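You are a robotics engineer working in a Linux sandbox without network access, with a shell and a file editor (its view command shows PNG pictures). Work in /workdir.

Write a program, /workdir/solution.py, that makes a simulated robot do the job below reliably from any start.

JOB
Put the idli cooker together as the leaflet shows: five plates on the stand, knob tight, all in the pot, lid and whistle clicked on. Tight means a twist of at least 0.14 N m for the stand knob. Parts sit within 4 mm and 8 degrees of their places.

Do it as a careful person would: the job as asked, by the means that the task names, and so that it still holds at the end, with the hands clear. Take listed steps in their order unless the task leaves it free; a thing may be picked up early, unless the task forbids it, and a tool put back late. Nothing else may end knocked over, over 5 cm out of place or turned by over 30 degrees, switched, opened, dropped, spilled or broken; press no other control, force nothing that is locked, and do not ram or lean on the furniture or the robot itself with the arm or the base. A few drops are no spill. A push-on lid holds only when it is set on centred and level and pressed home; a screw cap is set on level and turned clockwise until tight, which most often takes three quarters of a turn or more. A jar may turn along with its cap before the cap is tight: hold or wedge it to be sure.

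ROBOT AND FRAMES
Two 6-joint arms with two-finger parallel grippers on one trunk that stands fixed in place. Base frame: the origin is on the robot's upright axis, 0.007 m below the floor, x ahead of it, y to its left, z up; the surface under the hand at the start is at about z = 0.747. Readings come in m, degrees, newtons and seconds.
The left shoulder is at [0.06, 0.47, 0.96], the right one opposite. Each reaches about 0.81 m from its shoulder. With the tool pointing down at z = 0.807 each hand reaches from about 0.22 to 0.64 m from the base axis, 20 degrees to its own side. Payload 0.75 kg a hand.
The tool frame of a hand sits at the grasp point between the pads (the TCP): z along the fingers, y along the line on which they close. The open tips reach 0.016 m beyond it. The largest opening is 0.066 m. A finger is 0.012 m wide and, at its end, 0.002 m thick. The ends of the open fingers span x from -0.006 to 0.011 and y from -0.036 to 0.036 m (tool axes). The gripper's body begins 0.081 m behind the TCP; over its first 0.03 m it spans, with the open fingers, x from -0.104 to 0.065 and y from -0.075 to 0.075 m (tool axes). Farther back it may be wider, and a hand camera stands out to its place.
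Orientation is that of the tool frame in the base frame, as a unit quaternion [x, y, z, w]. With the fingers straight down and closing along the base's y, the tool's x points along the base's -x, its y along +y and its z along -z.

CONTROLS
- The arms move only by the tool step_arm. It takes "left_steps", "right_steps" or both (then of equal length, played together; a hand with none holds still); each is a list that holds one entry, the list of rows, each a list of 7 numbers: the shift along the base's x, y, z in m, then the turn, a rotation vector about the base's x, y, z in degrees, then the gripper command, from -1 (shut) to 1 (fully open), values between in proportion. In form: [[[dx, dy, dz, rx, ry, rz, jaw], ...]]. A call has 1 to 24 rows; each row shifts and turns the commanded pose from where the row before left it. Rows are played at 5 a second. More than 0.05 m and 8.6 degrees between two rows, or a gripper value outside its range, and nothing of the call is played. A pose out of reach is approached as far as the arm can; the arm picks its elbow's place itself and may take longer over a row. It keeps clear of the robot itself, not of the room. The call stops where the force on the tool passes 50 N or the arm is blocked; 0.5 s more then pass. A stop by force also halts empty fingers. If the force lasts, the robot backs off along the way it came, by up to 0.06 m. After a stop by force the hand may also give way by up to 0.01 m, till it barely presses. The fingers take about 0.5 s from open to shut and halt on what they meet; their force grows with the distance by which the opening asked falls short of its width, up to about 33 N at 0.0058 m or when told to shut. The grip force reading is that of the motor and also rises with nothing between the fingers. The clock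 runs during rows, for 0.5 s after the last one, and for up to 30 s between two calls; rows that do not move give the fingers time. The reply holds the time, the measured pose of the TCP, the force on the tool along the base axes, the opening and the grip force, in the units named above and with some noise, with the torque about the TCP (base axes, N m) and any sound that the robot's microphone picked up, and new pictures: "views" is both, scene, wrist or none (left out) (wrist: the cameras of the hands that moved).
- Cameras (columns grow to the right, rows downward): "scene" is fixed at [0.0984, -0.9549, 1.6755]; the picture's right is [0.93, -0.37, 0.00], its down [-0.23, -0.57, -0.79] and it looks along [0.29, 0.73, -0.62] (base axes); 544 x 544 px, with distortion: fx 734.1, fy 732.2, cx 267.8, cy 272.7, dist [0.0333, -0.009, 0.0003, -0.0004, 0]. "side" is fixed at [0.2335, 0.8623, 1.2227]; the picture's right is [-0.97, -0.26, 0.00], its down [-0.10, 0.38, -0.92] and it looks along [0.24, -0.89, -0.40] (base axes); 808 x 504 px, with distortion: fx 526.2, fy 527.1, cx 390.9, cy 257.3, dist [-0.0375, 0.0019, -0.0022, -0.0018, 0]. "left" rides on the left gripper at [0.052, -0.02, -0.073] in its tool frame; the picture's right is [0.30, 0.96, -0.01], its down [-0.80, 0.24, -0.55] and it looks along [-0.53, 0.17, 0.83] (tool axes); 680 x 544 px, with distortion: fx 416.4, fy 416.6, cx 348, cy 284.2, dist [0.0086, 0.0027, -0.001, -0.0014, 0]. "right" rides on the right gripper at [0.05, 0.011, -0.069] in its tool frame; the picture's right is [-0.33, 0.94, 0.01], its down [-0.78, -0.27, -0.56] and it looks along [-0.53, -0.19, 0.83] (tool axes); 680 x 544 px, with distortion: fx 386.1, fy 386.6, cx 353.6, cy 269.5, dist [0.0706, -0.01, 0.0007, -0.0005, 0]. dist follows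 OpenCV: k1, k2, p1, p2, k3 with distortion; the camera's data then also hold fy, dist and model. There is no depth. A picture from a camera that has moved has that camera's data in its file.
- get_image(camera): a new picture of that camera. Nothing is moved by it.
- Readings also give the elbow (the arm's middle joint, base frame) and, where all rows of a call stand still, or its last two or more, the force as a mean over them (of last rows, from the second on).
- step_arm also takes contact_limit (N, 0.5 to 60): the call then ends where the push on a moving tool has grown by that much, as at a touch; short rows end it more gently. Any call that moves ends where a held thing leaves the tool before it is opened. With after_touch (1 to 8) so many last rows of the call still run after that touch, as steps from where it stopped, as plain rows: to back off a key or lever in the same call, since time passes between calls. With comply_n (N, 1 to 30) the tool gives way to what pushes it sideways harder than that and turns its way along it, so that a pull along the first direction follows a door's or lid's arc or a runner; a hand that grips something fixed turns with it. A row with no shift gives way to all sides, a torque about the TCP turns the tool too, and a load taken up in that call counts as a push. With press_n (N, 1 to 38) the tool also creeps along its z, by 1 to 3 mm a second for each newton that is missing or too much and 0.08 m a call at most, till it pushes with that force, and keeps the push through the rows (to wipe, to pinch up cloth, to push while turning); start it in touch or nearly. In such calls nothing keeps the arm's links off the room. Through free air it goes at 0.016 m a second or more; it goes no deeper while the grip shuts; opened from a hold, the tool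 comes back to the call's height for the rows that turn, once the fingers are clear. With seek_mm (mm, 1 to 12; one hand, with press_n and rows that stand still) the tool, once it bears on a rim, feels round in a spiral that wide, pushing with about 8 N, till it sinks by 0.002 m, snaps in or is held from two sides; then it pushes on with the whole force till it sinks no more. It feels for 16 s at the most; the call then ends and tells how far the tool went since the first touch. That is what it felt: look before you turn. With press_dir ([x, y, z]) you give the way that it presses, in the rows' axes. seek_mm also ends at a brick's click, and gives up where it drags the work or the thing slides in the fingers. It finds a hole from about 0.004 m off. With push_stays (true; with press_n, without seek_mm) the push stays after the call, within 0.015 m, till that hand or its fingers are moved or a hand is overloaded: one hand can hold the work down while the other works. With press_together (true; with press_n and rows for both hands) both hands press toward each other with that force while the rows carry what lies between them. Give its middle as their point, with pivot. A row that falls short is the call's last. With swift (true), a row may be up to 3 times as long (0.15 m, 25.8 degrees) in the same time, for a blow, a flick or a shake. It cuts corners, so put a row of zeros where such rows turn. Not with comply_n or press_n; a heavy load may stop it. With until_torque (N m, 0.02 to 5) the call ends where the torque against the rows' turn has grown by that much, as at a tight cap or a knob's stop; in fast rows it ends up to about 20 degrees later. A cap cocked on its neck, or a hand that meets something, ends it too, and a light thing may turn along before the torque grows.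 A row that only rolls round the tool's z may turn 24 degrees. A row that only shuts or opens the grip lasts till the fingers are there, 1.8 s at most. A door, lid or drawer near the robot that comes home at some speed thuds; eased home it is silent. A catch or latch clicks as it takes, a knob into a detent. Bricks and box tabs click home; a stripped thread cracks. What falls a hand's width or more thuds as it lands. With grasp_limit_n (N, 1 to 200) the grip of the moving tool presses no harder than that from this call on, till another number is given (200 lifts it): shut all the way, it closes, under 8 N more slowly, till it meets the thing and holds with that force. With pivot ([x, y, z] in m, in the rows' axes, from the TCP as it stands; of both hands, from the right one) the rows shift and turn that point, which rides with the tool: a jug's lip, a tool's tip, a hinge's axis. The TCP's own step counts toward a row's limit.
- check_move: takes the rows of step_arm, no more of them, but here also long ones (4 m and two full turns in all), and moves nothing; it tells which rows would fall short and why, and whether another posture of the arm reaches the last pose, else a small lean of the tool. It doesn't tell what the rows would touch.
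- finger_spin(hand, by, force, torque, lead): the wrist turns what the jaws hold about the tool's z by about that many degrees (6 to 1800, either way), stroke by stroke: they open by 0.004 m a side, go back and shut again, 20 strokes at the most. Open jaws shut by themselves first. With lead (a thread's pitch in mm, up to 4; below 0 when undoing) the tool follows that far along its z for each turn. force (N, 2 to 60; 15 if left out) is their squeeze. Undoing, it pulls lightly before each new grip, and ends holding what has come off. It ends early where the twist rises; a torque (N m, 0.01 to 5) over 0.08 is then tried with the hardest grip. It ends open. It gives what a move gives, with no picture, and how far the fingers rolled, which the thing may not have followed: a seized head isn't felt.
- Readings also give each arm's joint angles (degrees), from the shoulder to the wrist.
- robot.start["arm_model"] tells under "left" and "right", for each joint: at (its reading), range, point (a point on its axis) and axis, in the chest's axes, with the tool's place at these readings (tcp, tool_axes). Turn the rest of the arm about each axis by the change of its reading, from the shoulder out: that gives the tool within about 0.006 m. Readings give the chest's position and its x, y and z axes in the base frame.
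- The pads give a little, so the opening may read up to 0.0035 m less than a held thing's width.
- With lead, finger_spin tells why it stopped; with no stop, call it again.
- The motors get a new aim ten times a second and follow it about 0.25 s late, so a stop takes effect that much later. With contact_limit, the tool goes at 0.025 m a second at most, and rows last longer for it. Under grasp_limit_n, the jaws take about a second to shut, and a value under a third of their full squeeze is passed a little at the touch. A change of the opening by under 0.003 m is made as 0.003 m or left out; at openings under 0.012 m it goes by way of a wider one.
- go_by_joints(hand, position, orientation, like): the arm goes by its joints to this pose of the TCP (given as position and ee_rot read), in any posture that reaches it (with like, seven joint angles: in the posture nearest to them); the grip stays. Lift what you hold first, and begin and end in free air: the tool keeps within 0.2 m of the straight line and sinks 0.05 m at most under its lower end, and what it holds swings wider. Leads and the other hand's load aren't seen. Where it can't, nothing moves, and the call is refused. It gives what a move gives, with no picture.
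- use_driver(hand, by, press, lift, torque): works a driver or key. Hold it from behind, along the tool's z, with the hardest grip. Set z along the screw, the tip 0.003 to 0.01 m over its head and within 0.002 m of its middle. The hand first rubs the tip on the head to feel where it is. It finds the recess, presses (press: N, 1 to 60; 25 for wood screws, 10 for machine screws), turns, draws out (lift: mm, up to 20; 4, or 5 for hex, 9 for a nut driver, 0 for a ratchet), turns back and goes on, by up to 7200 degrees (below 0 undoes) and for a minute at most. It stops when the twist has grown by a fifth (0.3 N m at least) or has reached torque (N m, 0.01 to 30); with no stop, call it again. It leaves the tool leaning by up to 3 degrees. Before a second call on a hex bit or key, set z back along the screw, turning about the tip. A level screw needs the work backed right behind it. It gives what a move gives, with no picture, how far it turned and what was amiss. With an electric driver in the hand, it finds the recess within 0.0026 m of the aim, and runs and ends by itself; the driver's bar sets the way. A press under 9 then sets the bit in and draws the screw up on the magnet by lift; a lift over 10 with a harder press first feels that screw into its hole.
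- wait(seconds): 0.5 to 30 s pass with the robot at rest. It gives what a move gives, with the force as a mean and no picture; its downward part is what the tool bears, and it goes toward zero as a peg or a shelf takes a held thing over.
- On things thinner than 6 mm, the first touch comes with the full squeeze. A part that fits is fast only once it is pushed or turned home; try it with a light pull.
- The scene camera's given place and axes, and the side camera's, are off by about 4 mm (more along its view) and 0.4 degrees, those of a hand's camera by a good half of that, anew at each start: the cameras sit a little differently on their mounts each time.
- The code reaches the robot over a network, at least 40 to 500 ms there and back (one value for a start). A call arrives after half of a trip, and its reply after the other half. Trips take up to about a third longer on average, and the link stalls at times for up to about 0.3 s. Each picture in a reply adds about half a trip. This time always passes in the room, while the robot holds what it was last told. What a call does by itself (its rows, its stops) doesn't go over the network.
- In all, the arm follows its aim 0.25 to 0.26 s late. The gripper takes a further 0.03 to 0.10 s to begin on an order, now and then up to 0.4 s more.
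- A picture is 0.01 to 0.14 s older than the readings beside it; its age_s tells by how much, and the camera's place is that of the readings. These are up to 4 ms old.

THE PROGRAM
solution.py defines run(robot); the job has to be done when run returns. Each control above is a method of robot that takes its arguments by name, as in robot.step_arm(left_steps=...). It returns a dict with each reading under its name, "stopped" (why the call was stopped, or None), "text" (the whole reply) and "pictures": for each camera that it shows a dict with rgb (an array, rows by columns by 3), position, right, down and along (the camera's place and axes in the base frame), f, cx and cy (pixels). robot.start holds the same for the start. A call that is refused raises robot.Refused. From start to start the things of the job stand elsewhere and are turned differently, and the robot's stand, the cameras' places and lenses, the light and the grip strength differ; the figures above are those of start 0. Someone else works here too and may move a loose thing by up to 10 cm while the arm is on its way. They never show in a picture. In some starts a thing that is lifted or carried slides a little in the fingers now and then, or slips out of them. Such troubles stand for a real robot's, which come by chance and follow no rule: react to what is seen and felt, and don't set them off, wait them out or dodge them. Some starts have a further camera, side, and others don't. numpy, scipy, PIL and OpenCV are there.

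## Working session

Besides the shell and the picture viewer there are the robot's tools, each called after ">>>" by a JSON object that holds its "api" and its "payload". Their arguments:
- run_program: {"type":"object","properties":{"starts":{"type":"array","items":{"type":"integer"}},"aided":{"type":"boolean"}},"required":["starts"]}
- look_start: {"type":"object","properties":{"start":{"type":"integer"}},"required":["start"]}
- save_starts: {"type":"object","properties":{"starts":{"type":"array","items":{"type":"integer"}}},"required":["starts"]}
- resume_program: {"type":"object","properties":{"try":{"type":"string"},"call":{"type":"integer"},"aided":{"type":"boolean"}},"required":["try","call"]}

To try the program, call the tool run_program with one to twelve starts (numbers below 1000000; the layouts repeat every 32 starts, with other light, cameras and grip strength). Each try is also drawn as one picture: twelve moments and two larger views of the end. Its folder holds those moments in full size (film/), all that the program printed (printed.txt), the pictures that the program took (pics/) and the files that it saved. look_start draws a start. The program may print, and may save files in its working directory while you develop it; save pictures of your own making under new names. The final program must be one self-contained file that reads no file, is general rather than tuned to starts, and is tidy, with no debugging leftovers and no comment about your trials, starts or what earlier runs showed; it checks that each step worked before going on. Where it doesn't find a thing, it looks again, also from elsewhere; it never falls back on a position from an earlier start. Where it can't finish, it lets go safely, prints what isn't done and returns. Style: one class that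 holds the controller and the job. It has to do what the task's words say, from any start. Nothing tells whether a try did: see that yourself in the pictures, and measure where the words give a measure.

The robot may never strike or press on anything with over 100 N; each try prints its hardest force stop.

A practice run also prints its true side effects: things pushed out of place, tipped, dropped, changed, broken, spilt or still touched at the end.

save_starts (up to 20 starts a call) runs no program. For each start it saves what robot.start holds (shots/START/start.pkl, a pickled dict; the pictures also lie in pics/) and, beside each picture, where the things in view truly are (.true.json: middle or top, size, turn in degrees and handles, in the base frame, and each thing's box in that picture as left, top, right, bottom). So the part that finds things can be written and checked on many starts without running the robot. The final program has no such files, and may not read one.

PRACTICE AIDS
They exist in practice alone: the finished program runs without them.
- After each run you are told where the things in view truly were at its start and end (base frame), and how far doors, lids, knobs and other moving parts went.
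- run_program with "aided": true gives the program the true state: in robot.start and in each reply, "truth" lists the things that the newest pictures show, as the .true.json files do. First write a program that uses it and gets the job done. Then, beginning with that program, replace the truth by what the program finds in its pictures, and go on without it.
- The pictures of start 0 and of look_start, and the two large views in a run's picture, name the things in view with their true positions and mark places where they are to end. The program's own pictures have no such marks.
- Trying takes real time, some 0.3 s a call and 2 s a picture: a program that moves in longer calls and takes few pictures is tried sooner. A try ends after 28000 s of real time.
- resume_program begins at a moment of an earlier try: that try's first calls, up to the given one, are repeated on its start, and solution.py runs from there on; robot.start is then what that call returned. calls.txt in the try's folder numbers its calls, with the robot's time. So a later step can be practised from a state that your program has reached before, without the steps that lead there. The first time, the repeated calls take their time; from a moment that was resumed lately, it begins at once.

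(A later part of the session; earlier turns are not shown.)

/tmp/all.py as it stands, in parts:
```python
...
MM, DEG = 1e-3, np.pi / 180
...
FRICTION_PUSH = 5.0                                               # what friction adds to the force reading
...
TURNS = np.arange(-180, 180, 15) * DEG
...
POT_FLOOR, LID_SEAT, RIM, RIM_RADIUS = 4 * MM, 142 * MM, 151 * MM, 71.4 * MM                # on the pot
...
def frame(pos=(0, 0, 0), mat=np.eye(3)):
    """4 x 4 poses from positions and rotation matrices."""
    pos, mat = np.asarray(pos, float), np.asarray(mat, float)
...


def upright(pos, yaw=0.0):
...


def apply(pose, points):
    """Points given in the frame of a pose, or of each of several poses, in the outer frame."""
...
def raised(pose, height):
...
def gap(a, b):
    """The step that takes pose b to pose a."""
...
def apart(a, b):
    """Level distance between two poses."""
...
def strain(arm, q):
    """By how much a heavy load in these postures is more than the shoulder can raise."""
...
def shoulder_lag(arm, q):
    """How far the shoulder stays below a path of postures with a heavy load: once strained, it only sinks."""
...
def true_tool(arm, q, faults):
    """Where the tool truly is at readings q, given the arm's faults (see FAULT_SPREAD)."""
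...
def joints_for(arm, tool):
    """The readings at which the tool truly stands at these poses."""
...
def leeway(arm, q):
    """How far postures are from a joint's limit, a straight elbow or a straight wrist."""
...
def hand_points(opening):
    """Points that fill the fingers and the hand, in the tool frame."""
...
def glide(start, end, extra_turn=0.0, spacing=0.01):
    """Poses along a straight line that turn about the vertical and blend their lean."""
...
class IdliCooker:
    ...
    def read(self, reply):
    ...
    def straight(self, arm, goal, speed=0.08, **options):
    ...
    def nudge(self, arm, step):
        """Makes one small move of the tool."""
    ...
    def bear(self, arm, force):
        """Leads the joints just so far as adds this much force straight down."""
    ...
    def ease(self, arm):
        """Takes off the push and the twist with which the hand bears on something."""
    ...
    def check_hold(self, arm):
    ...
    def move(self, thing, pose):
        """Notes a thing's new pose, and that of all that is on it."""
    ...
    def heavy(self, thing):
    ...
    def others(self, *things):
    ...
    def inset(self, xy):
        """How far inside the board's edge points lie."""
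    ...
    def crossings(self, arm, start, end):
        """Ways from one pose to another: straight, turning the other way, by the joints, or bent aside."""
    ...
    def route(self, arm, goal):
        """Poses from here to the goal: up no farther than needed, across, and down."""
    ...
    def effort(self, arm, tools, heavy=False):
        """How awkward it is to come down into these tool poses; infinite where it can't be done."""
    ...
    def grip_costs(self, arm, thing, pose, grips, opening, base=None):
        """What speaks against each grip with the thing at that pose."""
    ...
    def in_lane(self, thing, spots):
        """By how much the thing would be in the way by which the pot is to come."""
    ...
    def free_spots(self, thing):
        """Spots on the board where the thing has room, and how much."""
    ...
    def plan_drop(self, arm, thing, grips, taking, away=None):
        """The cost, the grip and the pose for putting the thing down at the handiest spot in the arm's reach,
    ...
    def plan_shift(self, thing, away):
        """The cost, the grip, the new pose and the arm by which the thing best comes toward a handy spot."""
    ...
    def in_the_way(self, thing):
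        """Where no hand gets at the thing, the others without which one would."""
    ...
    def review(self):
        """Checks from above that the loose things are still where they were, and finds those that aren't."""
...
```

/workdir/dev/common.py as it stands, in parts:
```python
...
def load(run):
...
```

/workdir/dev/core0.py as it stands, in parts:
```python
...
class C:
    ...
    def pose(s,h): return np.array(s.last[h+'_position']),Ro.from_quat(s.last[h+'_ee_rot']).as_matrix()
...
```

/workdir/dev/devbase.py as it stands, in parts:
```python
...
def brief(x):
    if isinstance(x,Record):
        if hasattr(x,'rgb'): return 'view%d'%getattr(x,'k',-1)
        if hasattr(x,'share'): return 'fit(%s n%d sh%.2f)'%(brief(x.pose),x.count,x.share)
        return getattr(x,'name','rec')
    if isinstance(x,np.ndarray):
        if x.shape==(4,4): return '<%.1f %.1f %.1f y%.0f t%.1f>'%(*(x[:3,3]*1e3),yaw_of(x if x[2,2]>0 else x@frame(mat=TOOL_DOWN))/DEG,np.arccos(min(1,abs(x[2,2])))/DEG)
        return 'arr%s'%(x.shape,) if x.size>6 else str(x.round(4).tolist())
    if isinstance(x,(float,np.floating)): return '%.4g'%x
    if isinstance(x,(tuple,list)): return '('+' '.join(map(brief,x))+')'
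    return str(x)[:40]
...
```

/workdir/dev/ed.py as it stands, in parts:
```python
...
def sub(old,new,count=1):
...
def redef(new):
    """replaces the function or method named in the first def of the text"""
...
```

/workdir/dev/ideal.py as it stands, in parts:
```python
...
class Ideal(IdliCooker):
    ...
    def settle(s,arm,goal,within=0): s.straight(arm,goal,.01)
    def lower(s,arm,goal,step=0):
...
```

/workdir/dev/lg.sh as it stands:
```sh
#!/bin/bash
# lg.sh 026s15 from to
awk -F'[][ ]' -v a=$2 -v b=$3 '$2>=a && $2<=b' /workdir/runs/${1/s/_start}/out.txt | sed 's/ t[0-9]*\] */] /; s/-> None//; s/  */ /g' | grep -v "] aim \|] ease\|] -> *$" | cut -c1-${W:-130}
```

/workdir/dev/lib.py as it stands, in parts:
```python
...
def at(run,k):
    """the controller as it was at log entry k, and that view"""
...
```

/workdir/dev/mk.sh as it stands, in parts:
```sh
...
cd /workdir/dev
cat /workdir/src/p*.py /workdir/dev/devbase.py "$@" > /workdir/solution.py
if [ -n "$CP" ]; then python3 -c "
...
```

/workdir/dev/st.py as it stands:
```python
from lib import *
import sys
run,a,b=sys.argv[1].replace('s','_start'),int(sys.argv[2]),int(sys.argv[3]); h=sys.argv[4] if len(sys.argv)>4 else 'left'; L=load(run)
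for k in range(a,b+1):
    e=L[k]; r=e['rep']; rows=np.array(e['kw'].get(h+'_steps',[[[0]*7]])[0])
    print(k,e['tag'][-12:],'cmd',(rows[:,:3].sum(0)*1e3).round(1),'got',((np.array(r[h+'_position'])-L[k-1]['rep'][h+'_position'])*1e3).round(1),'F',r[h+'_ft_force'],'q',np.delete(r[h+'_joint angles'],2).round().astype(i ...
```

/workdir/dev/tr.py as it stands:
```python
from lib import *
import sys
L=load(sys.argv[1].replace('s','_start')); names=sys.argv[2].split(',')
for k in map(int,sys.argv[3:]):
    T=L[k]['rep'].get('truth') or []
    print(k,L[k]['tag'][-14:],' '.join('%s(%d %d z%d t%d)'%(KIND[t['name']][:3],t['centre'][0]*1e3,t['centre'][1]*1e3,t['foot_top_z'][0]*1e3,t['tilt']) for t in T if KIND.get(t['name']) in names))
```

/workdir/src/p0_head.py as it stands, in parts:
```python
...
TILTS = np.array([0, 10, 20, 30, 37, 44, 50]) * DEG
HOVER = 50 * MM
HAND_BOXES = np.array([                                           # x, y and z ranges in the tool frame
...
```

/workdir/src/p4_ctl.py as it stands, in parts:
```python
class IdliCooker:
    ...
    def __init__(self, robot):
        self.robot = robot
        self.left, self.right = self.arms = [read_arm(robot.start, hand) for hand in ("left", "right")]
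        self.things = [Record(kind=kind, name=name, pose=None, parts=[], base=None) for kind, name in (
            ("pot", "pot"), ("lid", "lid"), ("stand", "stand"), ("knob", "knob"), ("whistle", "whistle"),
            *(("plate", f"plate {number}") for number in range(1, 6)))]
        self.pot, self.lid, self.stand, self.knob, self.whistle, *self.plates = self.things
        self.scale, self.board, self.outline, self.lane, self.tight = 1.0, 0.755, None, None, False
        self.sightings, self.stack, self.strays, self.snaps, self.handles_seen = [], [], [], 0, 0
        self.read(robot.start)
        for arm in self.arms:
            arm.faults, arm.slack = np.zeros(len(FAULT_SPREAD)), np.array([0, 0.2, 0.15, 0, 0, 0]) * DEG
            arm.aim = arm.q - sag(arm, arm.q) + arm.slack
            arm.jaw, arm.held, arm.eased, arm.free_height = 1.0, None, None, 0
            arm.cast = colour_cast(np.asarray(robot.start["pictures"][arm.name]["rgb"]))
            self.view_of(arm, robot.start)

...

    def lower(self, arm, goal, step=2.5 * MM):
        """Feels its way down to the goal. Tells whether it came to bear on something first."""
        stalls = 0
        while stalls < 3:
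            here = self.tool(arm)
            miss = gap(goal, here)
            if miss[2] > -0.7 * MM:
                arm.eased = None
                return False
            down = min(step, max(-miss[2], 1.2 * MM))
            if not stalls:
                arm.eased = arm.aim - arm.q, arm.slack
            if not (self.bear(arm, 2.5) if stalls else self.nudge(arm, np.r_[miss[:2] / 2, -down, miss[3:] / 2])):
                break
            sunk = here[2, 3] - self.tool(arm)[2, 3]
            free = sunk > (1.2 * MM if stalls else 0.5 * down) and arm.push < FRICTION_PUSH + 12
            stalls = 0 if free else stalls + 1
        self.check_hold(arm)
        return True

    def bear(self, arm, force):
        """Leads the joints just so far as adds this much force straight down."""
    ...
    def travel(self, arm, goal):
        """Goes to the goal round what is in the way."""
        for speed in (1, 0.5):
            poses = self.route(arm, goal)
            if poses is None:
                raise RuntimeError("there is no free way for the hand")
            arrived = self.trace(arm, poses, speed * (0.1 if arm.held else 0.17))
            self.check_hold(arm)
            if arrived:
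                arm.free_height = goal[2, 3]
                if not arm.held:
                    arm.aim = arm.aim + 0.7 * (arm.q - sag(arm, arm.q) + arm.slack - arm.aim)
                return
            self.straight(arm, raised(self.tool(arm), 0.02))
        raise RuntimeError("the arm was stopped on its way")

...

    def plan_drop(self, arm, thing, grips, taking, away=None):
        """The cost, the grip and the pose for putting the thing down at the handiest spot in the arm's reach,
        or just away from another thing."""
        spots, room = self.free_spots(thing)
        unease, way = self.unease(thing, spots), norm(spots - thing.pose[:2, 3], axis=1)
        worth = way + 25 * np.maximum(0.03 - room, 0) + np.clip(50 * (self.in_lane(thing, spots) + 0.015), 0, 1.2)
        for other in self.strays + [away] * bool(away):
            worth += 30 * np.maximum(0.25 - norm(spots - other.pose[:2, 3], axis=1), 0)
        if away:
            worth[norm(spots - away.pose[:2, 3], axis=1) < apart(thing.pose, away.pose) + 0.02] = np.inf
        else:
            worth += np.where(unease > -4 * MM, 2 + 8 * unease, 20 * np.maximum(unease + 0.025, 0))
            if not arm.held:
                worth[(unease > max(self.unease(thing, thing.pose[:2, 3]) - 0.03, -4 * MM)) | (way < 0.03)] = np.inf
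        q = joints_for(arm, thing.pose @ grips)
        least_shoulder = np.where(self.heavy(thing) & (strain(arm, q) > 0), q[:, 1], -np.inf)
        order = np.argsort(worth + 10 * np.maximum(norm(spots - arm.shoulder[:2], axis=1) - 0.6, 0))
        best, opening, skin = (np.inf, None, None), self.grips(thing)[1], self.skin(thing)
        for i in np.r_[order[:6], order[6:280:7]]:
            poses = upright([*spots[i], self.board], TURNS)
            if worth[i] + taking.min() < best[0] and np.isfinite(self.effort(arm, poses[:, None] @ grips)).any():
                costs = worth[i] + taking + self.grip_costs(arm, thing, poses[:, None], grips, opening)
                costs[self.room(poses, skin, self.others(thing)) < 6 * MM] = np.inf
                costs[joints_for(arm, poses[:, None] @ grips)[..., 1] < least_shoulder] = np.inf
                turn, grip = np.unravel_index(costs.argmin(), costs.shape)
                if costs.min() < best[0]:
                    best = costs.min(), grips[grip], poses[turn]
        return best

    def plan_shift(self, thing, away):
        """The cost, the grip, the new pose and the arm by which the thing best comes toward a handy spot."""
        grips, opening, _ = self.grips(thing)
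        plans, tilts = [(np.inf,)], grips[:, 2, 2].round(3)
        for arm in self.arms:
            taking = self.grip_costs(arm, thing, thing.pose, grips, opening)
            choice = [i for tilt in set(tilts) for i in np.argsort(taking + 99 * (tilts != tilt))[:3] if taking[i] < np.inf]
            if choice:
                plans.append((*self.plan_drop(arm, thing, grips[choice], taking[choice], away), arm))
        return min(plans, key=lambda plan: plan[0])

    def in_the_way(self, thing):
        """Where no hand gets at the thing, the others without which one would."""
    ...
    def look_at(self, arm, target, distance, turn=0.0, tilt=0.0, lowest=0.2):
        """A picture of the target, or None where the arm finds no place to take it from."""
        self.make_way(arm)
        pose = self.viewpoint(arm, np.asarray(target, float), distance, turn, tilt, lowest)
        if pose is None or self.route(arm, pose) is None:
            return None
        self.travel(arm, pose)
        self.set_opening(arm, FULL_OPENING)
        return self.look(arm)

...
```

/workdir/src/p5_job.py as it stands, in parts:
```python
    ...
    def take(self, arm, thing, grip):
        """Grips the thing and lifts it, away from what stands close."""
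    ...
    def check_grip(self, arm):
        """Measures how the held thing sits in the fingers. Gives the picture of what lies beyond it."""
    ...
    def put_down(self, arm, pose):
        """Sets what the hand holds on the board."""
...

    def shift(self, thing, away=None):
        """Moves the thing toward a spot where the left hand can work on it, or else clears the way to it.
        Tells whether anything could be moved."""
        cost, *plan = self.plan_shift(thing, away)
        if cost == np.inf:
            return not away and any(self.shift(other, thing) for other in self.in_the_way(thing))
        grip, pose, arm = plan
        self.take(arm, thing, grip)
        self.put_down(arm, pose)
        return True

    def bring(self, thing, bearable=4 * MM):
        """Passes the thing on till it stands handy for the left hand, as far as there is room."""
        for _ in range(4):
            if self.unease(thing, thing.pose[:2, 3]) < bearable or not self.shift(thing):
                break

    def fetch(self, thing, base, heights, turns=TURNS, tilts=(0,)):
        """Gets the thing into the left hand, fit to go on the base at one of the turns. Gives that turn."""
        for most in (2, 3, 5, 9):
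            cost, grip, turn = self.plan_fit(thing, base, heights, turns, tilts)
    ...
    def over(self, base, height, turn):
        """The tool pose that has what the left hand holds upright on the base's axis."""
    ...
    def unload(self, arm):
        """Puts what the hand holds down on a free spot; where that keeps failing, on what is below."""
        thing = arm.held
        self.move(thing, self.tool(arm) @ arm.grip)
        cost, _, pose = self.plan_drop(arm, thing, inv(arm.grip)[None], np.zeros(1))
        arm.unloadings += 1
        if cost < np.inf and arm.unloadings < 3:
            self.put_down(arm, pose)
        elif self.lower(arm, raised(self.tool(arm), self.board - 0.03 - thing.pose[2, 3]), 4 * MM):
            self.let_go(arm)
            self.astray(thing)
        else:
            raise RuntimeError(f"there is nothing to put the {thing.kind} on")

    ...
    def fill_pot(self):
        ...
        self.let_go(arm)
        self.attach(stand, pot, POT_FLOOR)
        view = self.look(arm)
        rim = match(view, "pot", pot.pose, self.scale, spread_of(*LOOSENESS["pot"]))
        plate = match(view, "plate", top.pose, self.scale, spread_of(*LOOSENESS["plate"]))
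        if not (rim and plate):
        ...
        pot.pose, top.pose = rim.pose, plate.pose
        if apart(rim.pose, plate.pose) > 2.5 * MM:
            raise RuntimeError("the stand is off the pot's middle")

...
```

```bash
cd /workdir/dev; python3 tr.py 028s11 pot,stand 878 882 883 884 885 886 887 888 889 | cut -c1-80; python3 st.py 028s11 883 889 | cut -c1-105;  ./lg.sh 028s11 891 975 | cut -c1-120 | grep -v "travel\|review" | head -30
```

```text
878 fill_pot/lower pot(384 204 z744 t0) sta(384 203 z748 t0)
882 ill_pot/settle pot(384 204 z744 t0) sta(382 205 z756 t1)
883 fill_pot/lower pot(384 204 z744 t0) sta(383 204 z757 t0)
884 fill_pot/lower pot(384 204 z744 t0) sta(384 204 z756 t0)
885 fill_pot/lower pot(384 204 z744 t0) sta(383 204 z755 t0)
886 ot/let_go/ease pot(384 204 z744 t0) sta(384 203 z757 t0)
887 ill_pot/let_go pot(384 204 z744 t0) sta(387 204 z748 t0)
888 ill_pot/let_go pot(384 204 z744 t0) sta(387 204 z748 t0)
889 ill_pot/let_go pot(384 204 z744 t0) sta(387 204 z748 t0)
883 ll_pot/lower cmd [ -0.5   1.1 -17.8] got [ 1.1 -0.4 -0.1] F [4.3, -2.4, -0.6] q [40 18 96 -2 67 24] 
884 ll_pot/lower cmd [-0.4  0.3 -1.9] got [-0.2  0.2 -0.8] F [-1.2, -0.1, -2.2] q [40 18 96 -2 67 24] 
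885 ll_pot/lower cmd [-0.4  0.3 -1.9] got [ 0.  -0.2 -0.9] F [1.2, -0.8, 1.6] q [40 18 96 -2 67 24] 
886 /let_go/ease cmd [ 2.2 -2.1 20.2] got [ 0.4 -0.3  1.4] F [15.0, -11.6, -9.2] q [40 18 97 -1 66 24] 
887 l_pot/let_go cmd [0. 0. 0.] got [ 0.5 -0.3  6.5] F [3.8, -4.6, -6.9] q [40 17 97 -1 66 24] 
888 l_pot/let_go cmd [-0.5  0.6 60.1] got [ 0.8 -0.5 57.5] F [0.6, -0.6, -9.1] q [40 13 91 -1 75 24] 
889 l_pot/let_go cmd [0. 0. 0.] got [0.1 0.1 1. ] F [-2.3, 1.9, 0.4] q [40 13 91 -1 75 24] 
[897] fill_pot 
[897] take_upright stand
[897] grasp left stand <0.0 0.0 147.3 y-105 t0.0>
[899] sight view899 stand -> True <382.5 201.5 745.5 y59 t0.0>
[902] settle left <382.5 201.5 920.8 y-46 t0.0> 0.0015 at <383.0 201.9 919.4 y-46 t0.5> F6.2 T0.08 w45.9
[907] lower left <382.5 201.5 893.8 y-46 t0.0> 0.0035 -> False at <382.5 202.2 893.1 y-46 t0.2> F6.0 T-0.06 w45.9
[907] settle left <382.5 201.5 892.8 y-46 t0.0> at <382.5 202.2 893.1 y-46 t0.2> F6.0 T-0.06 w45.9
[908] grip <0.1 0.4 147.5 y-105 t0.0> w25.8
[916] RAISE settle left <381.4 201.2 905.6 y-46 t0.0> : something is in the hand's way
[918] unload left
[918] put_down left <550.0 280.0 745.5 y90 t0.0>
[920] check_grip left -> view920 grip <0.6 -3.7 164.5 y-105 t0.3> w24.1
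[926] lower left <553.7 280.6 894.0 y-15 t0.3> -> True at <554.3 281.2 909.5 y-15 t0.5> F12.7 T0.11 w24.1
[926] let_go left
[931] sight view931 stand -> True <549.8 280.3 745.5 y90 t0.0>
[940] sight view940 pot -> True <546.2 280.6 745.5 y-66 t0.0>
[940] fill_pot 
[940] take_upright stand
[940] grasp left stand <0.0 0.0 147.3 y-105 t0.0>
[943] sight view943 stand -> True <550.0 280.1 745.5 y90 t0.0>
[946] settle left <550.0 280.1 920.8 y-15 t0.0> 0.0015 at <549.7 280.1 919.3 y-15 t0.2> F1.4 T0.01 w45.9
[950] lower left <550.0 280.1 893.8 y-15 t0.0> 0.0035 -> False at <549.0 280.7 893.7 y-15 t0.6> F6.8 T-0.01 w45.9
[953] settle left <550.0 280.1 892.8 y-15 t0.0> at <549.4 280.5 893.3 y-15 t0.1> F-2.9 T-0.05 w45.9
[954] grip <0.3 1.0 148.0 y-105 t0.0> w25.8
[958] settle left <545.2 280.9 905.8 y-15 t0.0> at <545.1 281.1 905.3 y-15 t0.1> F-14.5 T-0.05 w25.8
[968] lower left <545.2 280.9 889.4 y-15 t0.0> 0.0016 -> True at <546.4 280.9 893.3 y-15 t0.3> F3.4 T-0.13 w25.8
[968] let_go left
[973] RAISE fill_pot : the stand is off the pot's middle
```

```bash
cd /workdir/dev; python3 tr.py 028s11 pot,stand 908 909 912 916 919 926 931 955 958 968 973 | cut -c1-80; python3 - <<'E'
from lib import *
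d,v=at('028_start11',715); L=load('028_start11'); d.read(L[733]['rep']); a=d.left; a.held=d.pot
print(np.degrees(a.q).round(),strain(a,a.q)); print(d.outline.round(3))
d,v=at('028_start19',631) if 'state' in load('028_start19')[631] else (None,None)
L=load('028_start19'); print([k for k in range(626,652) if 'state' in L[k]]); print(L[651]['rep']['left_joint angles'])
E
python3 tr.py 028s19 pot,stand,lid,whistle 626; cat ideal.py | head -70
```

```text
908 _upright/grasp pot(384 204 z744 t0) sta(386 203 z748 t0)
909 ill_pot/settle pot(384 204 z744 t0) sta(383 206 z749 t1)
912 ill_pot/settle pot(384 204 z744 t0) sta(383 204 z748 t0)
916 ill_pot/settle pot(384 204 z744 t0) sta(383 204 z748 t0)
919 ut_down/travel pot(545 284 z744 t0) sta(550 285 z761 t0)
926 put_down/lower pot(548 285 z744 t0) sta(553 286 z748 t0)
931 nload/put_down pot(548 285 z744 t0) sta(553 286 z748 t0)
955 ill_pot/settle pot(548 285 z744 t0) sta(547 285 z748 t1)
958 ill_pot/settle pot(548 285 z744 t0) sta(549 285 z760 t0)
968 fill_pot/lower pot(548 285 z744 t0) sta(550 285 z748 t0)
973 fill_pot pot(548 285 z744 t0) sta(552 284 z748 t0)
[ 52.  46.  45.   8.  86. -68.] 0.11983234084559413
[[ 0.69  0.32]
 [ 0.68  0.33]
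 [ 0.53  0.35]
 [ 0.35  0.37]
 [ 0.34  0.37]
 [ 0.33  0.36]
 [ 0.31  0.13]
 [ 0.29 -0.05]
 [ 0.27 -0.21]
 [ 0.27 -0.22]
 [ 0.27 -0.3 ]
 [ 0.27 -0.31]
 [ 0.28 -0.31]
 [ 0.28 -0.32]
 [ 0.28 -0.32]
 [ 0.31 -0.32]
 [ 0.32 -0.33]
 [ 0.4  -0.34]
 [ 0.44 -0.34]
 [ 0.57 -0.36]
 [ 0.59 -0.36]
 [ 0.6  -0.33]
 [ 0.64 -0.16]
 [ 0.66  0.04]
 [ 0.69  0.27]
 [ 0.69  0.3 ]]
[626, 628]
[42.8, 46.1, 0.0, 51.2, 19.1, 52.0, -34.9]
626 shift/put_down pot(571 13 z755 t0) sta(530 302 z755 t0) lid(376 -104 z741 t7) whi(456 434 z755 t0)
from lib import *
import sys,time,io,contextlib,traceback
def layout(s):
    T=truth(s)
    if s<8: T=T+[t for t in truth(s+32) if not any(u['name']==t['name'] and norm(np.array(u['centre'][:2])-t['centre'][:2])<.06 for u in T if 'centre' in u) and 'centre' in t]
    return T
class Ideal(IdliCooker):
    def __init__(s,n,seed=0):
        st=start(n); super().__init__(Fake(st)); s.robot.Refused=EOFError; s.log=[]; s.n=n; s.rng=np.random.default_rng(seed+n); s.seed=seed
    def survey(s):
        T=layout(s.n); b=[t for t in T if t['name']=='green board'][0]; s.board=b['foot_top_z'][1]
        s.outline=apply(upright(b['centre'],np.radians(b['yaw'])),np.array([[1,1,0],[1,-1,0],[-1,-1,0],[-1,1,0]])*b['size']/2)[:,:2].astype(np.float32)
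        for t in T:
            if t['name'] in KIND:
                free=[x for x in s.things if x.kind==KIND[t['name']] and x.pose is None]
                if free: free[0].pose=upright([*t['centre'][:2],s.board],s.rng.uniform(0,6.28) if t['name']=='idli plate' else np.radians(t['yaw']))
        for t in s.things:
            if t.pose is None:
                t.pose=frame([.4,.2,s.board]); sp,room=s.free_spots(t); s.log.append('(+%s)'%t.kind)
                if not len(sp): t.pose=frame([.35,s.outline[:,1].max()+.03,s.board]); continue
                t.pose=frame([*sp[np.argmin(norm(sp-[.33,.25],axis=1))],s.board])
        s.park(s.right); s.lane=s.plan_lane()
    def tool(s,arm): return chain(arm,arm.q)[0]
    def trace(s,arm,poses,speed,**k):
        q=joints_for(arm,poses); arm.q=q[-1]
        if leeway(arm,q).min()<-2*DEG: s.log.append('!lee%.0f'%(leeway(arm,q).min()/DEG))
        s.top=poses[:,2,3].max()-poses[-1,2,3]
        pts=hand_points(arm.opening)
        if arm.held and speed>.07: pts=np.vstack([pts,apply(arm.grip,s.skin(arm.held))])
        r=s.room(poses,pts,s.others(arm.held)).min()
        if r<.002 and speed>.07: s.log.append('!room%.0f'%(r*1e3))
        return True
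    def settle(s,arm,goal,within=0): s.straight(arm,goal,.01)
    def lower(s,arm,goal,step=0):
        f=sys._getframe(1); name=f.f_code.co_name; s.straight(arm,goal,.01)
        if name=='put_down': s.straight(arm,raised(goal,.016),.01)
        return name in('put_down','start_knob') or name=='thread_plate' and step>0
    def press(s,arm,f): s.snaps+=1
    def roll(s,arm,a,st,**k): arm.q[5]=a; return not k
    def call(s,*a,**k): return {'left_torque':[0,0,1]}
    def set_opening(s,arm,o): arm.opening=o or arm.width
    def look(s,arm): return Record(clear=None)
    def sight(s,view,*a): return view is not None
    def spot(s,view,t): return Record(pose=s.face(t).pose)
    def check_grip(s,arm): s.move(arm.held,s.tool(arm)@arm.grip); return s.look(arm)
    def take(s,arm,t,g):
        q=joints_for(arm,t.pose@g); s.log.append('%s:%s%d'%(arm.name[0].upper(),t.kind[:2],round(np.arccos(-g[2,2])/DEG))); super().take(arm,t,g)
    def put_down(s,arm,pose):
        r=s.route(arm,raised(pose,.028)@inv(arm.grip)); h=0 if r is None else r[:,2,3].max()-r[-1,2,3]
        s.log[-1]+='>'+('^%d'%round(h*100) if h>.01 else ''); super().put_down(arm,pose)
import lib
lib.match=lambda view,kind,guess,*a:Record(pose=guess,sure=True)
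def one(a):
    n,seed=a; t0=time.time(); d=Ideal(n,seed); o=io.StringIO()
    with contextlib.redirect_stdout(o):
        try: d.work()
        except Exception: print(traceback.format_exc()[-500:])
    m=list(dict.fromkeys(o.getvalue().replace('The idli cooker is put together.','').strip().split('\n')))
    return '%d %ds %s %s'%(n,time.time()-t0,' '.join(d.log).replace('L:','')[:150],' '.join(m)[:(500 if 'File' in o.getvalue() else 110)])
if __name__=='__main__':
    from multiprocessing import Pool
    with Pool(2) as p:
        for r in p.imap(one,[(n,int(sys.argv[2]) if len(sys.argv)>2 else 0) for n in eval(sys.argv[1])]):
            if len(sys.argv)<4 or '!' in r or 'Set' in r or 'File' in r: print(r,flush=True)
```

```bash
cd /workdir/dev; python3 st.py 028s11 909 917 | cut -c1-85; python3 tr.py 028s11 stand 917 918 965 966 967 968 969 970 971| cut -c1-80 | xargs; python3 st.py 028s11 966 971 | cut -c1-85
```

```text
909 l_pot/settle cmd [ 1.9 -4.3 27.6] got [-2.   1.5  1.9] F [-1.8, 0.8, -16.1] q [39
910 l_pot/settle cmd [ 0.2 -1.5  8.7] got [ 1.6 -3.8 15.2] F [-0.9, 0.4, -3.2] q [40 
911 l_pot/settle cmd [ -2.7   4.  -17.3] got [-0.2  0.   0. ] F [4.3, -3.7, 5.9] q [4
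912 l_pot/settle cmd [-0.4  1.2 -3.7] got [0. 0. 0.] F [1.2, -2.3, 6.5] q [40 17 96 -
913 l_pot/settle cmd [-0.4  1.1 -3.7] got [ 0.1  0.3 -0.1] F [-4.1, 2.1, 8.4] q [40 1
914 l_pot/settle cmd [ 1.2  0.2 -3.6] got [0.1 0.1 0. ] F [-7.2, 4.6, 12.5] q [40 18 
915 l_pot/settle cmd [-0.6  0.8 -3.6] got [ 0.2 -0.2  0. ] F [-0.4, -1.8, 19.6] q [40
916 l_pot/settle cmd [-2.1  2.1 -3.5] got [0.1 0.1 0. ] F [-4.1, -0.1, 20.7] q [40 18
917 ease cmd [ 2.4 -5.6 15.4] got [ 0.1 -0.1 -0.1] F [7.3, -7.3, 13.2] q [40 18 96 -1
917 ease sta(383 204 z748 t0) 918 start sta(380 206 z774 t1) 965 fill_pot/lower sta(549 285 z748 t0) 966 fill_pot/lower sta(550 285 z748 t0) 967 fill_pot/lower sta(550 285 z748 t0) 968 fill_pot/lower sta(550 285 z748 t0) 969 ot/let_go/ease sta(552 284 z748 t0) 970 ill_pot/let_go sta(552 284 z748 t0) 971 ill_pot/let_go sta(552 284 z748 t0)
966 ll_pot/lower cmd [-3.1  1.3 -7.4] got [ 1.2  0.1 -0.5] F [14.0, -5.9, 9.0] q [21 
967 ll_pot/lower cmd [-0.6  0.2 -2.7] got [0.1 0.  0. ] F [6.5, -2.6, 9.0] q [21 38 6
968 ll_pot/lower cmd [-0.6  0.2 -2.7] got [0.1 0.  0.1] F [-13.0, 4.5, 3.4] q [21 38 
969 /let_go/ease cmd [ 5.6 -1.6 12.3] got [ 1.7 -0.7  0.2] F [-13.6, 5.4, -3.2] q [21
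970 l_pot/let_go cmd [0. 0. 0.] got [0.  0.1 0. ] F [0.7, 0.6, 0.8] q [21 38 64 -1 78
971 l_pot/let_go cmd [-2.8  1.1 71.8] got [-0.3  0.6 55.8] F [-0.3, 0.1, -9.1] q [21 
```

```bash
cd /workdir/dev; cat > e_tmp.py <<'E'
from ed import *
redef('''    def lower(self, arm, goal, step=2.5 * MM):
        """Feels its way down to the goal. Tells whether it came to bear on something first."""
        stalls = []
        while len(stalls) < 3 + self.heavy(arm.held):
            here = self.tool(arm)
            miss = gap(goal, here)
            if miss[2] > -0.7 * MM:
                arm.eased = None
                return False
            down = min(step, max(-miss[2], 1.2 * MM))
            if not stalls:
                arm.eased = arm.aim - arm.q, arm.slack
            if not (self.bear(arm, 2.5) if stalls else self.nudge(arm, np.r_[miss[:2] / 2, -down, miss[3:] / 2])):
                break
            stalls.append(here[2, 3] - self.tool(arm)[2, 3])
            free = stalls[0] > 0.5 * down or sum(stalls[1:]) > (0.6 + 0.3 * len(stalls)) * MM
            if free and arm.push < FRICTION_PUSH + 12:
                stalls = []
        self.check_hold(arm)
        return True
''')
redef('''    def crossings(self, arm, start, end, load):
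        """Ways from one pose to another: straight, turning the other way, by the joints, or bent aside."""
        for turn in (0, 2 * np.pi, -2 * np.pi):
            yield glide(start, end, turn)
        way = true_tool(arm, np.linspace(*joints_for(arm, np.array([start, end])), 40), arm.faults)
        aside = np.cross(end[:3, 3] - start[:3, 3], [0, 0, 1]) / max(apart(start, end), 0.2)
        for bend in (0, 0.05, -0.05, 0.1, -0.1, 0.15, -0.15) if load else (0,):
            yield frame(np.outer(bend * np.sin(np.linspace(0, np.pi, 40)), aside)) @ way
''')
redef('''    def route(self, arm, start, goal, load=None, grip=None):
        """Tool poses from the start to the goal: up no farther than needed, across, and down."""
        points, things, ends = hand_points(arm.opening), self.others(load), np.array([start, goal])
        if load:
            points = np.vstack([hand_points(self.grips(load)[2]), apply(grip, self.skin(load))])
        end_room = np.minimum(self.room(ends, points, things), 0.02)
        best, best_room = None, -0.012
        for height in ends[:, 2, 3].max() + np.arange(0, 0.25, 0.025):
            tops = []
            for end in ends:
                inward = np.r_[(arm.shoulder - end[:3, 3])[:2], 0]
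                options = frame(np.linspace(0, 0.3, 21)[:, None] * inward) @ raised(end, height - end[2, 3])
                need = min(leeway(arm, joints_for(arm, end)), 18 * DEG if load else 3 * DEG) - 0.5 * DEG
                tops.append(options[np.argmax(np.minimum(leeway(arm, joints_for(arm, options)), need))])
            for way in self.crossings(arm, *tops, load):
                poses = np.concatenate([glide(start, tops[0]), way, glide(tops[1], goal)])
                q = joints_for(arm, poses)
                spare = leeway(arm, q)
                need = min(spare[0], spare[-1], 10 * DEG if load else 0) - DEG
                if (spare.min() < need or abs(np.diff(q, axis=0)).max() > 25 * DEG
                        or self.heavy(load) and shoulder_lag(arm, q).max() > 2.5 * DEG):
                    continue
                from_ends = poses[:, None, :3, 3] - ends[:, :3, 3]
                allowed = np.where(norm(from_ends[..., :2], axis=2) < 4 * MM, end_room - 0.1 * (end_room < 0),
                                   np.maximum(end_room, 0))
                wanted = np.minimum((allowed - 2 * MM + 0.03 * norm(from_ends, axis=2)).min(1), 0.02)
                lowest = apply(poses, points)[..., 2].min(1)
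                spare_room = min((self.room(poses, points, things) - wanted).min(),
                                 lowest.min() + MM - min(lowest[0], lowest[-1], self.board + 0.015))
                if spare_room >= 0:
                    return poses
                if spare_room > best_room + MM:
                    best, best_room = poses, spare_room
        return best
''')
sub("poses = self.route(arm, goal)","poses = self.route(arm, self.tool(arm), goal, arm.held, arm.grip)")
sub("self.route(arm, pose) is None","self.route(arm, self.tool(arm), pose) is None")
sub("arm.jaw, arm.held, arm.eased, arm.free_height = 1.0, None, None, 0","arm.jaw, arm.held, arm.grip, arm.eased, arm.free_height = 1.0, None, None, None, 0")
redef('''    def plan_drop(self, arm, thing, grips, taking, away=None):
        """Plans for putting the thing down in the arm's reach, at a handy spot or just away from another thing,
        given what each of the grips costs in the taking."""
        spots, room = self.free_spots(thing)
        unease, way = self.unease(thing, spots), norm(spots - thing.pose[:2, 3], axis=1)
        worth = way + 25 * np.maximum(0.03 - room, 0) + np.clip(50 * (self.in_lane(thing, spots) + 0.015), 0, 1.2)
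        for other in self.strays + [away] * bool(away):
            worth += 30 * np.maximum(0.25 - norm(spots - other.pose[:2, 3], axis=1), 0)
        if away:
            worth[norm(spots - away.pose[:2, 3], axis=1) < apart(thing.pose, away.pose) + 0.02] = np.inf
        else:
            worth += np.where(unease > -4 * MM, 2 + 8 * unease, 20 * np.maximum(unease + 0.025, 0))
            if not arm.held:
                worth[(unease > max(self.unease(thing, thing.pose[:2, 3]) - 0.03, -4 * MM)) | (way < 0.03)] = np.inf
        order = np.argsort(worth + 10 * np.maximum(norm(spots - arm.shoulder[:2], axis=1) - 0.6, 0))
        plans, opening, skin, q = [], self.grips(thing)[1], self.skin(thing), joints_for(arm, thing.pose @ grips)
        for i in np.r_[order[:6], order[6:280:7]]:
            poses = upright([*spots[i], self.board], TURNS)
            if (worth[i] + taking.min() < min((plan.cost + 1.5 for plan in plans), default=np.inf)
                    and np.isfinite(self.effort(arm, poses[:, None] @ grips)).any()):
                costs = worth[i] + taking + self.grip_costs(arm, thing, poses[:, None], grips, opening)
                costs[self.room(poses, skin, self.others(thing)) < 6 * MM] = np.inf
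                if self.heavy(thing):
                    change = (joints_for(arm, poses[:, None] @ grips) - q) * (strain(arm, q) > -0.2)[:, None]
                    costs += np.where(change[..., 1] < 0, np.inf, 0.7 * norm(change[..., 3:], axis=-1))
                plans += [Record(cost=costs[turn, k], arm=arm, grip=grips[k], pose=poses[turn])
                          for k, turn in enumerate(costs.argmin(0)) if costs[turn, k] < np.inf]
        return plans

    def best_drop(self, thing, plans):
        """The cheapest of the plans for which there is a free way, or None."""
        plans = sorted(plans, key=lambda plan: plan.cost)
        for plan in plans[:5] + plans[5::1 + len(plans) // 20]:
            start = self.tool(plan.arm) if plan.arm.held else raised(thing.pose @ plan.grip, LIFT)
            if self.route(plan.arm, start, raised(plan.pose @ plan.grip, LIFT), thing, inv(plan.grip)) is not None:
                return plan
        return None
''')
redef('''    def plan_shift(self, thing, away):
        """The arm, the grip and the new pose by which the thing is best moved, or None."""
        grips, opening, _ = self.grips(thing)
        plans, tilts = [], grips[:, 2, 2].round(3)
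        for arm in self.arms:
            taking = self.grip_costs(arm, thing, thing.pose, grips, opening)
            choice = [i for tilt in set(tilts) for i in np.argsort(taking + 99 * (tilts != tilt))[:3]
                      if taking[i] < np.inf and tilts[i] == tilt]
            if choice:
                plans += self.plan_drop(arm, thing, grips[choice], taking[choice], away)
        return self.best_drop(thing, plans)
''')
redef('''    def shift(self, thing, away=None):
        """Moves the thing toward a spot where the left hand can work on it, or else clears the way to it.
        Tells whether anything could be moved."""
        plan = self.plan_shift(thing, away)
        if not plan:
            return not away and any(self.shift(other, thing) for other in self.in_the_way(thing))
        self.take(plan.arm, thing, plan.grip)
        self.put_down(plan.arm, plan.pose)
        return True
''')
sub('''        cost, _, pose = self.plan_drop(arm, thing, inv(arm.grip)[None], np.zeros(1))
        arm.unloadings += 1
        if cost < np.inf and arm.unloadings < 3:
            self.put_down(arm, pose)''','''        plan = self.best_drop(thing, self.plan_drop(arm, thing, inv(arm.grip)[None], np.zeros(1)))
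        arm.unloadings += 1
        if plan and arm.unloadings < 3:
            self.put_down(arm, plan.pose)''')
sub("HOVER = 50 * MM","HOVER, LIFT = 50 * MM, 28 * MM")
sub("0.028)","LIFT)",0) if False else None
s=open('/workdir/src/p5_job.py').read().replace("0.028)","LIFT)"); open('/workdir/src/p5_job.py','w').write(s)
sub('''        for _ in range(4):
            self.ease(arm)
            self.settle(arm, self.over(pot, 0.012, turn))
            self.lower(arm, self.over(pot, POT_FLOOR - 8 * MM, turn), 1.6 * MM)
            if apart(self.tool(arm) @ arm.grip, pot.pose) < 2 * MM:
                break
''','''        for within in (1.5, 1.7, 2, 2, 2.5):
            self.settle(arm, self.over(pot, 0.012, turn))
            self.lower(arm, self.over(pot, POT_FLOOR - 8 * MM, turn), 1.6 * MM)
            self.ease(arm)
            if apart(self.tool(arm) @ arm.grip, pot.pose) < within * MM:
                break
            self.check_grip(arm)
''')
sub("plate.pose) > 2.5 * MM:","plate.pose) > 2.8 * MM:")
E
python3 e_tmp.py; python3 - <<'E'
s=open('/workdir/dev/ideal.py').read()
s=s.replace("r=s.route(arm,raised(pose,.028)@inv(arm.grip))","r=s.route(arm,s.tool(arm),raised(pose,.028)@inv(arm.grip),arm.held,arm.grip)")
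s=s.replace("    def tool(s,arm)","""    def review(s): pass
    def twist_tight(s,*a): return True
    def end_stroke(s): return 1
    def grasp(s,arm,t,g):
        if s.seed and s.rng.random()<.07 and not t.base and not getattr(s,'moved',0):
            for _ in range(20):
                a=s.rng.uniform(0,6.28); p=frame(s.rng.uniform(.03,.1)*np.array([np.cos(a),np.sin(a),0]))@t.pose
                if s.room(p,s.skin(t),s.others(t))>.004 and s.inset(p[:2,3])>0.01:
                    s.move(t,p); s.moved=1; s.log.append('(mv %s)'%t.kind); raise RuntimeError('moved')
        super().grasp(arm,t,g)
    def tool(s,arm)""")
s=s.replace("return name in('put_down','start_knob')","if name=='click_on': s.snaps+=1; s.straight(arm,raised(goal,.008),.01)\n        return name in('put_down','start_knob','unload')")
s=s.replace("""o.getvalue().replace('The idli""","""o.getvalue().replace('Setback: moved.\\n','').replace('The idli""")
open('/workdir/dev/ideal.py','w').write(s)
s=open('/workdir/dev/devbase.py').read()
s=s.replace("        if hasattr(x,'share')","        if hasattr(x,'cost'): return brief((x.cost,x.grip,x.pose,x.arm))\n        if hasattr(x,'share')")
open('/workdir/dev/devbase.py','w').write(s)
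E
time python3 ideal.py "[19,11,8,21]"
```

```text
real	0m1.200s
user	0m1.682s
sys	0m0.181s
```

```bash
cd /workdir; wc -l src/*.py; cat dev/ideal.py; cat dev/mk.sh; cat dev/full.py
```

```text
   95 src/p0_head.py
  206 src/p1_geo.py
  322 src/p2_vis.py
   58 src/p3_cal.py
  666 src/p4_ctl.py
  476 src/p5_job.py
 1823 total
from lib import *
import sys,time,io,contextlib,traceback
def layout(s):
    T=truth(s)
    if s<8: T=T+[t for t in truth(s+32) if not any(u['name']==t['name'] and norm(np.array(u['centre'][:2])-t['centre'][:2])<.06 for u in T if 'centre' in u) and 'centre' in t]
    return T
class Ideal(IdliCooker):
    def __init__(s,n,seed=0):
        st=start(n); super().__init__(Fake(st)); s.robot.Refused=EOFError; s.log=[]; s.n=n; s.rng=np.random.default_rng(seed+n); s.seed=seed
    def survey(s):
        T=layout(s.n); b=[t for t in T if t['name']=='green board'][0]; s.board=b['foot_top_z'][1]
        s.outline=apply(upright(b['centre'],np.radians(b['yaw'])),np.array([[1,1,0],[1,-1,0],[-1,-1,0],[-1,1,0]])*b['size']/2)[:,:2].astype(np.float32)
        for t in T:
            if t['name'] in KIND:
                free=[x for x in s.things if x.kind==KIND[t['name']] and x.pose is None]
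                if free: free[0].pose=upright([*t['centre'][:2],s.board],s.rng.uniform(0,6.28) if t['name']=='idli plate' else np.radians(t['yaw']))
        for t in s.things:
            if t.pose is None:
                t.pose=frame([.4,.2,s.board]); sp,room=s.free_spots(t); s.log.append('(+%s)'%t.kind)
                if not len(sp): t.pose=frame([.35,s.outline[:,1].max()+.03,s.board]); continue
                t.pose=frame([*sp[np.argmin(norm(sp-[.33,.25],axis=1))],s.board])
        s.park(s.right); s.lane=s.plan_lane()
    def review(s): pass
    def twist_tight(s,*a): return True
    def end_stroke(s): return 1
    def grasp(s,arm,t,g):
        if s.seed and s.rng.random()<.07 and not t.base and not getattr(s,'moved',0):
            for _ in range(20):
                a=s.rng.uniform(0,6.28); p=frame(s.rng.uniform(.03,.1)*np.array([np.cos(a),np.sin(a),0]))@t.pose
                if s.room(p,s.skin(t),s.others(t))>.004 and s.inset(p[:2,3])>0.01:
                    s.move(t,p); s.moved=1; s.log.append('(mv %s)'%t.kind); raise RuntimeError('moved')
        super().grasp(arm,t,g)
    def tool(s,arm): return chain(arm,arm.q)[0]
    def trace(s,arm,poses,speed,**k):
        q=joints_for(arm,poses); arm.q=q[-1]
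        if leeway(arm,q).min()<-2*DEG: s.log.append('!lee%.0f'%(leeway(arm,q).min()/DEG))
        s.top=poses[:,2,3].max()-poses[-1,2,3]
        pts=hand_points(arm.opening)
        if arm.held and speed>.07: pts=np.vstack([pts,apply(arm.grip,s.skin(arm.held))])
        r=s.room(poses,pts,s.others(arm.held)).min()
        if r<.002 and speed>.07: s.log.append('!room%.0f'%(r*1e3))
        return True
    def settle(s,arm,goal,within=0): s.straight(arm,goal,.01)
    def lower(s,arm,goal,step=0):
        f=sys._getframe(1); name=f.f_code.co_name; s.straight(arm,goal,.01)
        if name=='put_down': s.straight(arm,raised(goal,.016),.01)
        if name=='click_on': s.snaps+=1; s.straight(arm,raised(goal,.008),.01)
        return name in('put_down','start_knob','unload') or name=='thread_plate' and step>0
    def press(s,arm,f): s.snaps+=1
    def roll(s,arm,a,st,**k): arm.q[5]=a; return not k
    def call(s,*a,**k): return {'left_torque':[0,0,1]}
    def set_opening(s,arm,o): arm.opening=o or arm.width
    def look(s,arm): return Record(clear=None)
    def sight(s,view,*a): return view is not None
    def spot(s,view,t): return Record(pose=s.face(t).pose)
    def check_grip(s,arm): s.move(arm.held,s.tool(arm)@arm.grip); return s.look(arm)
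    def take(s,arm,t,g):
        q=joints_for(arm,t.pose@g); s.log.append('%s:%s%d'%(arm.name[0].upper(),t.kind[:2],round(np.arccos(-g[2,2])/DEG))); super().take(arm,t,g)
    def put_down(s,arm,pose):
        r=s.route(arm,s.tool(arm),raised(pose,.028)@inv(arm.grip),arm.held,arm.grip); h=0 if r is None else r[:,2,3].max()-r[-1,2,3]
        s.log[-1]+='>'+('^%d'%round(h*100) if h>.01 else ''); super().put_down(arm,pose)
import lib
lib.match=lambda view,kind,guess,*a:Record(pose=guess,sure=True)
def one(a):
    n,seed=a; t0=time.time(); d=Ideal(n,seed); o=io.StringIO()
    with contextlib.redirect_stdout(o):
        try: d.work()
        except Exception: print(traceback.format_exc()[-500:])
    m=list(dict.fromkeys(o.getvalue().replace('Setback: moved.\n','').replace('The idli cooker is put together.','').strip().split('\n')))
    return '%d %ds %s %s'%(n,time.time()-t0,' '.join(d.log).replace('L:','')[:150],' '.join(m)[:(500 if 'File' in o.getvalue() else 110)])
if __name__=='__main__':
    from multiprocessing import Pool
    with Pool(2) as p:
        for r in p.imap(one,[(n,int(sys.argv[2]) if len(sys.argv)>2 else 0) for n in eval(sys.argv[1])]):
            if len(sys.argv)<4 or '!' in r or 'Set' in r or 'File' in r: print(r,flush=True)
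#!/bin/bash
cd /workdir/dev
cat /workdir/src/p*.py /workdir/dev/devbase.py "$@" > /workdir/solution.py
if [ -n "$CP" ]; then python3 -c "
import base64,zlib,glob
f=glob.glob('/workdir/runs/$CP')[0]; import sys; print(f,file=sys.stderr)
print('STATE=%r'%base64.b64encode(zlib.compress(open(f,'rb').read())))" >> /workdir/solution.py; fi
python3 -m py_compile /workdir/solution.py
def main(d):
    if d.resumed:
        skip=[len(d.done)]; keep=d.persist
        def persist(*step):
            if skip[0]: skip[0]-=1; return True
            return keep(*step)
        d.persist=persist
    d.work()
    if d.truth: d.tag='end'; d.call('get_image',camera='scene')
```

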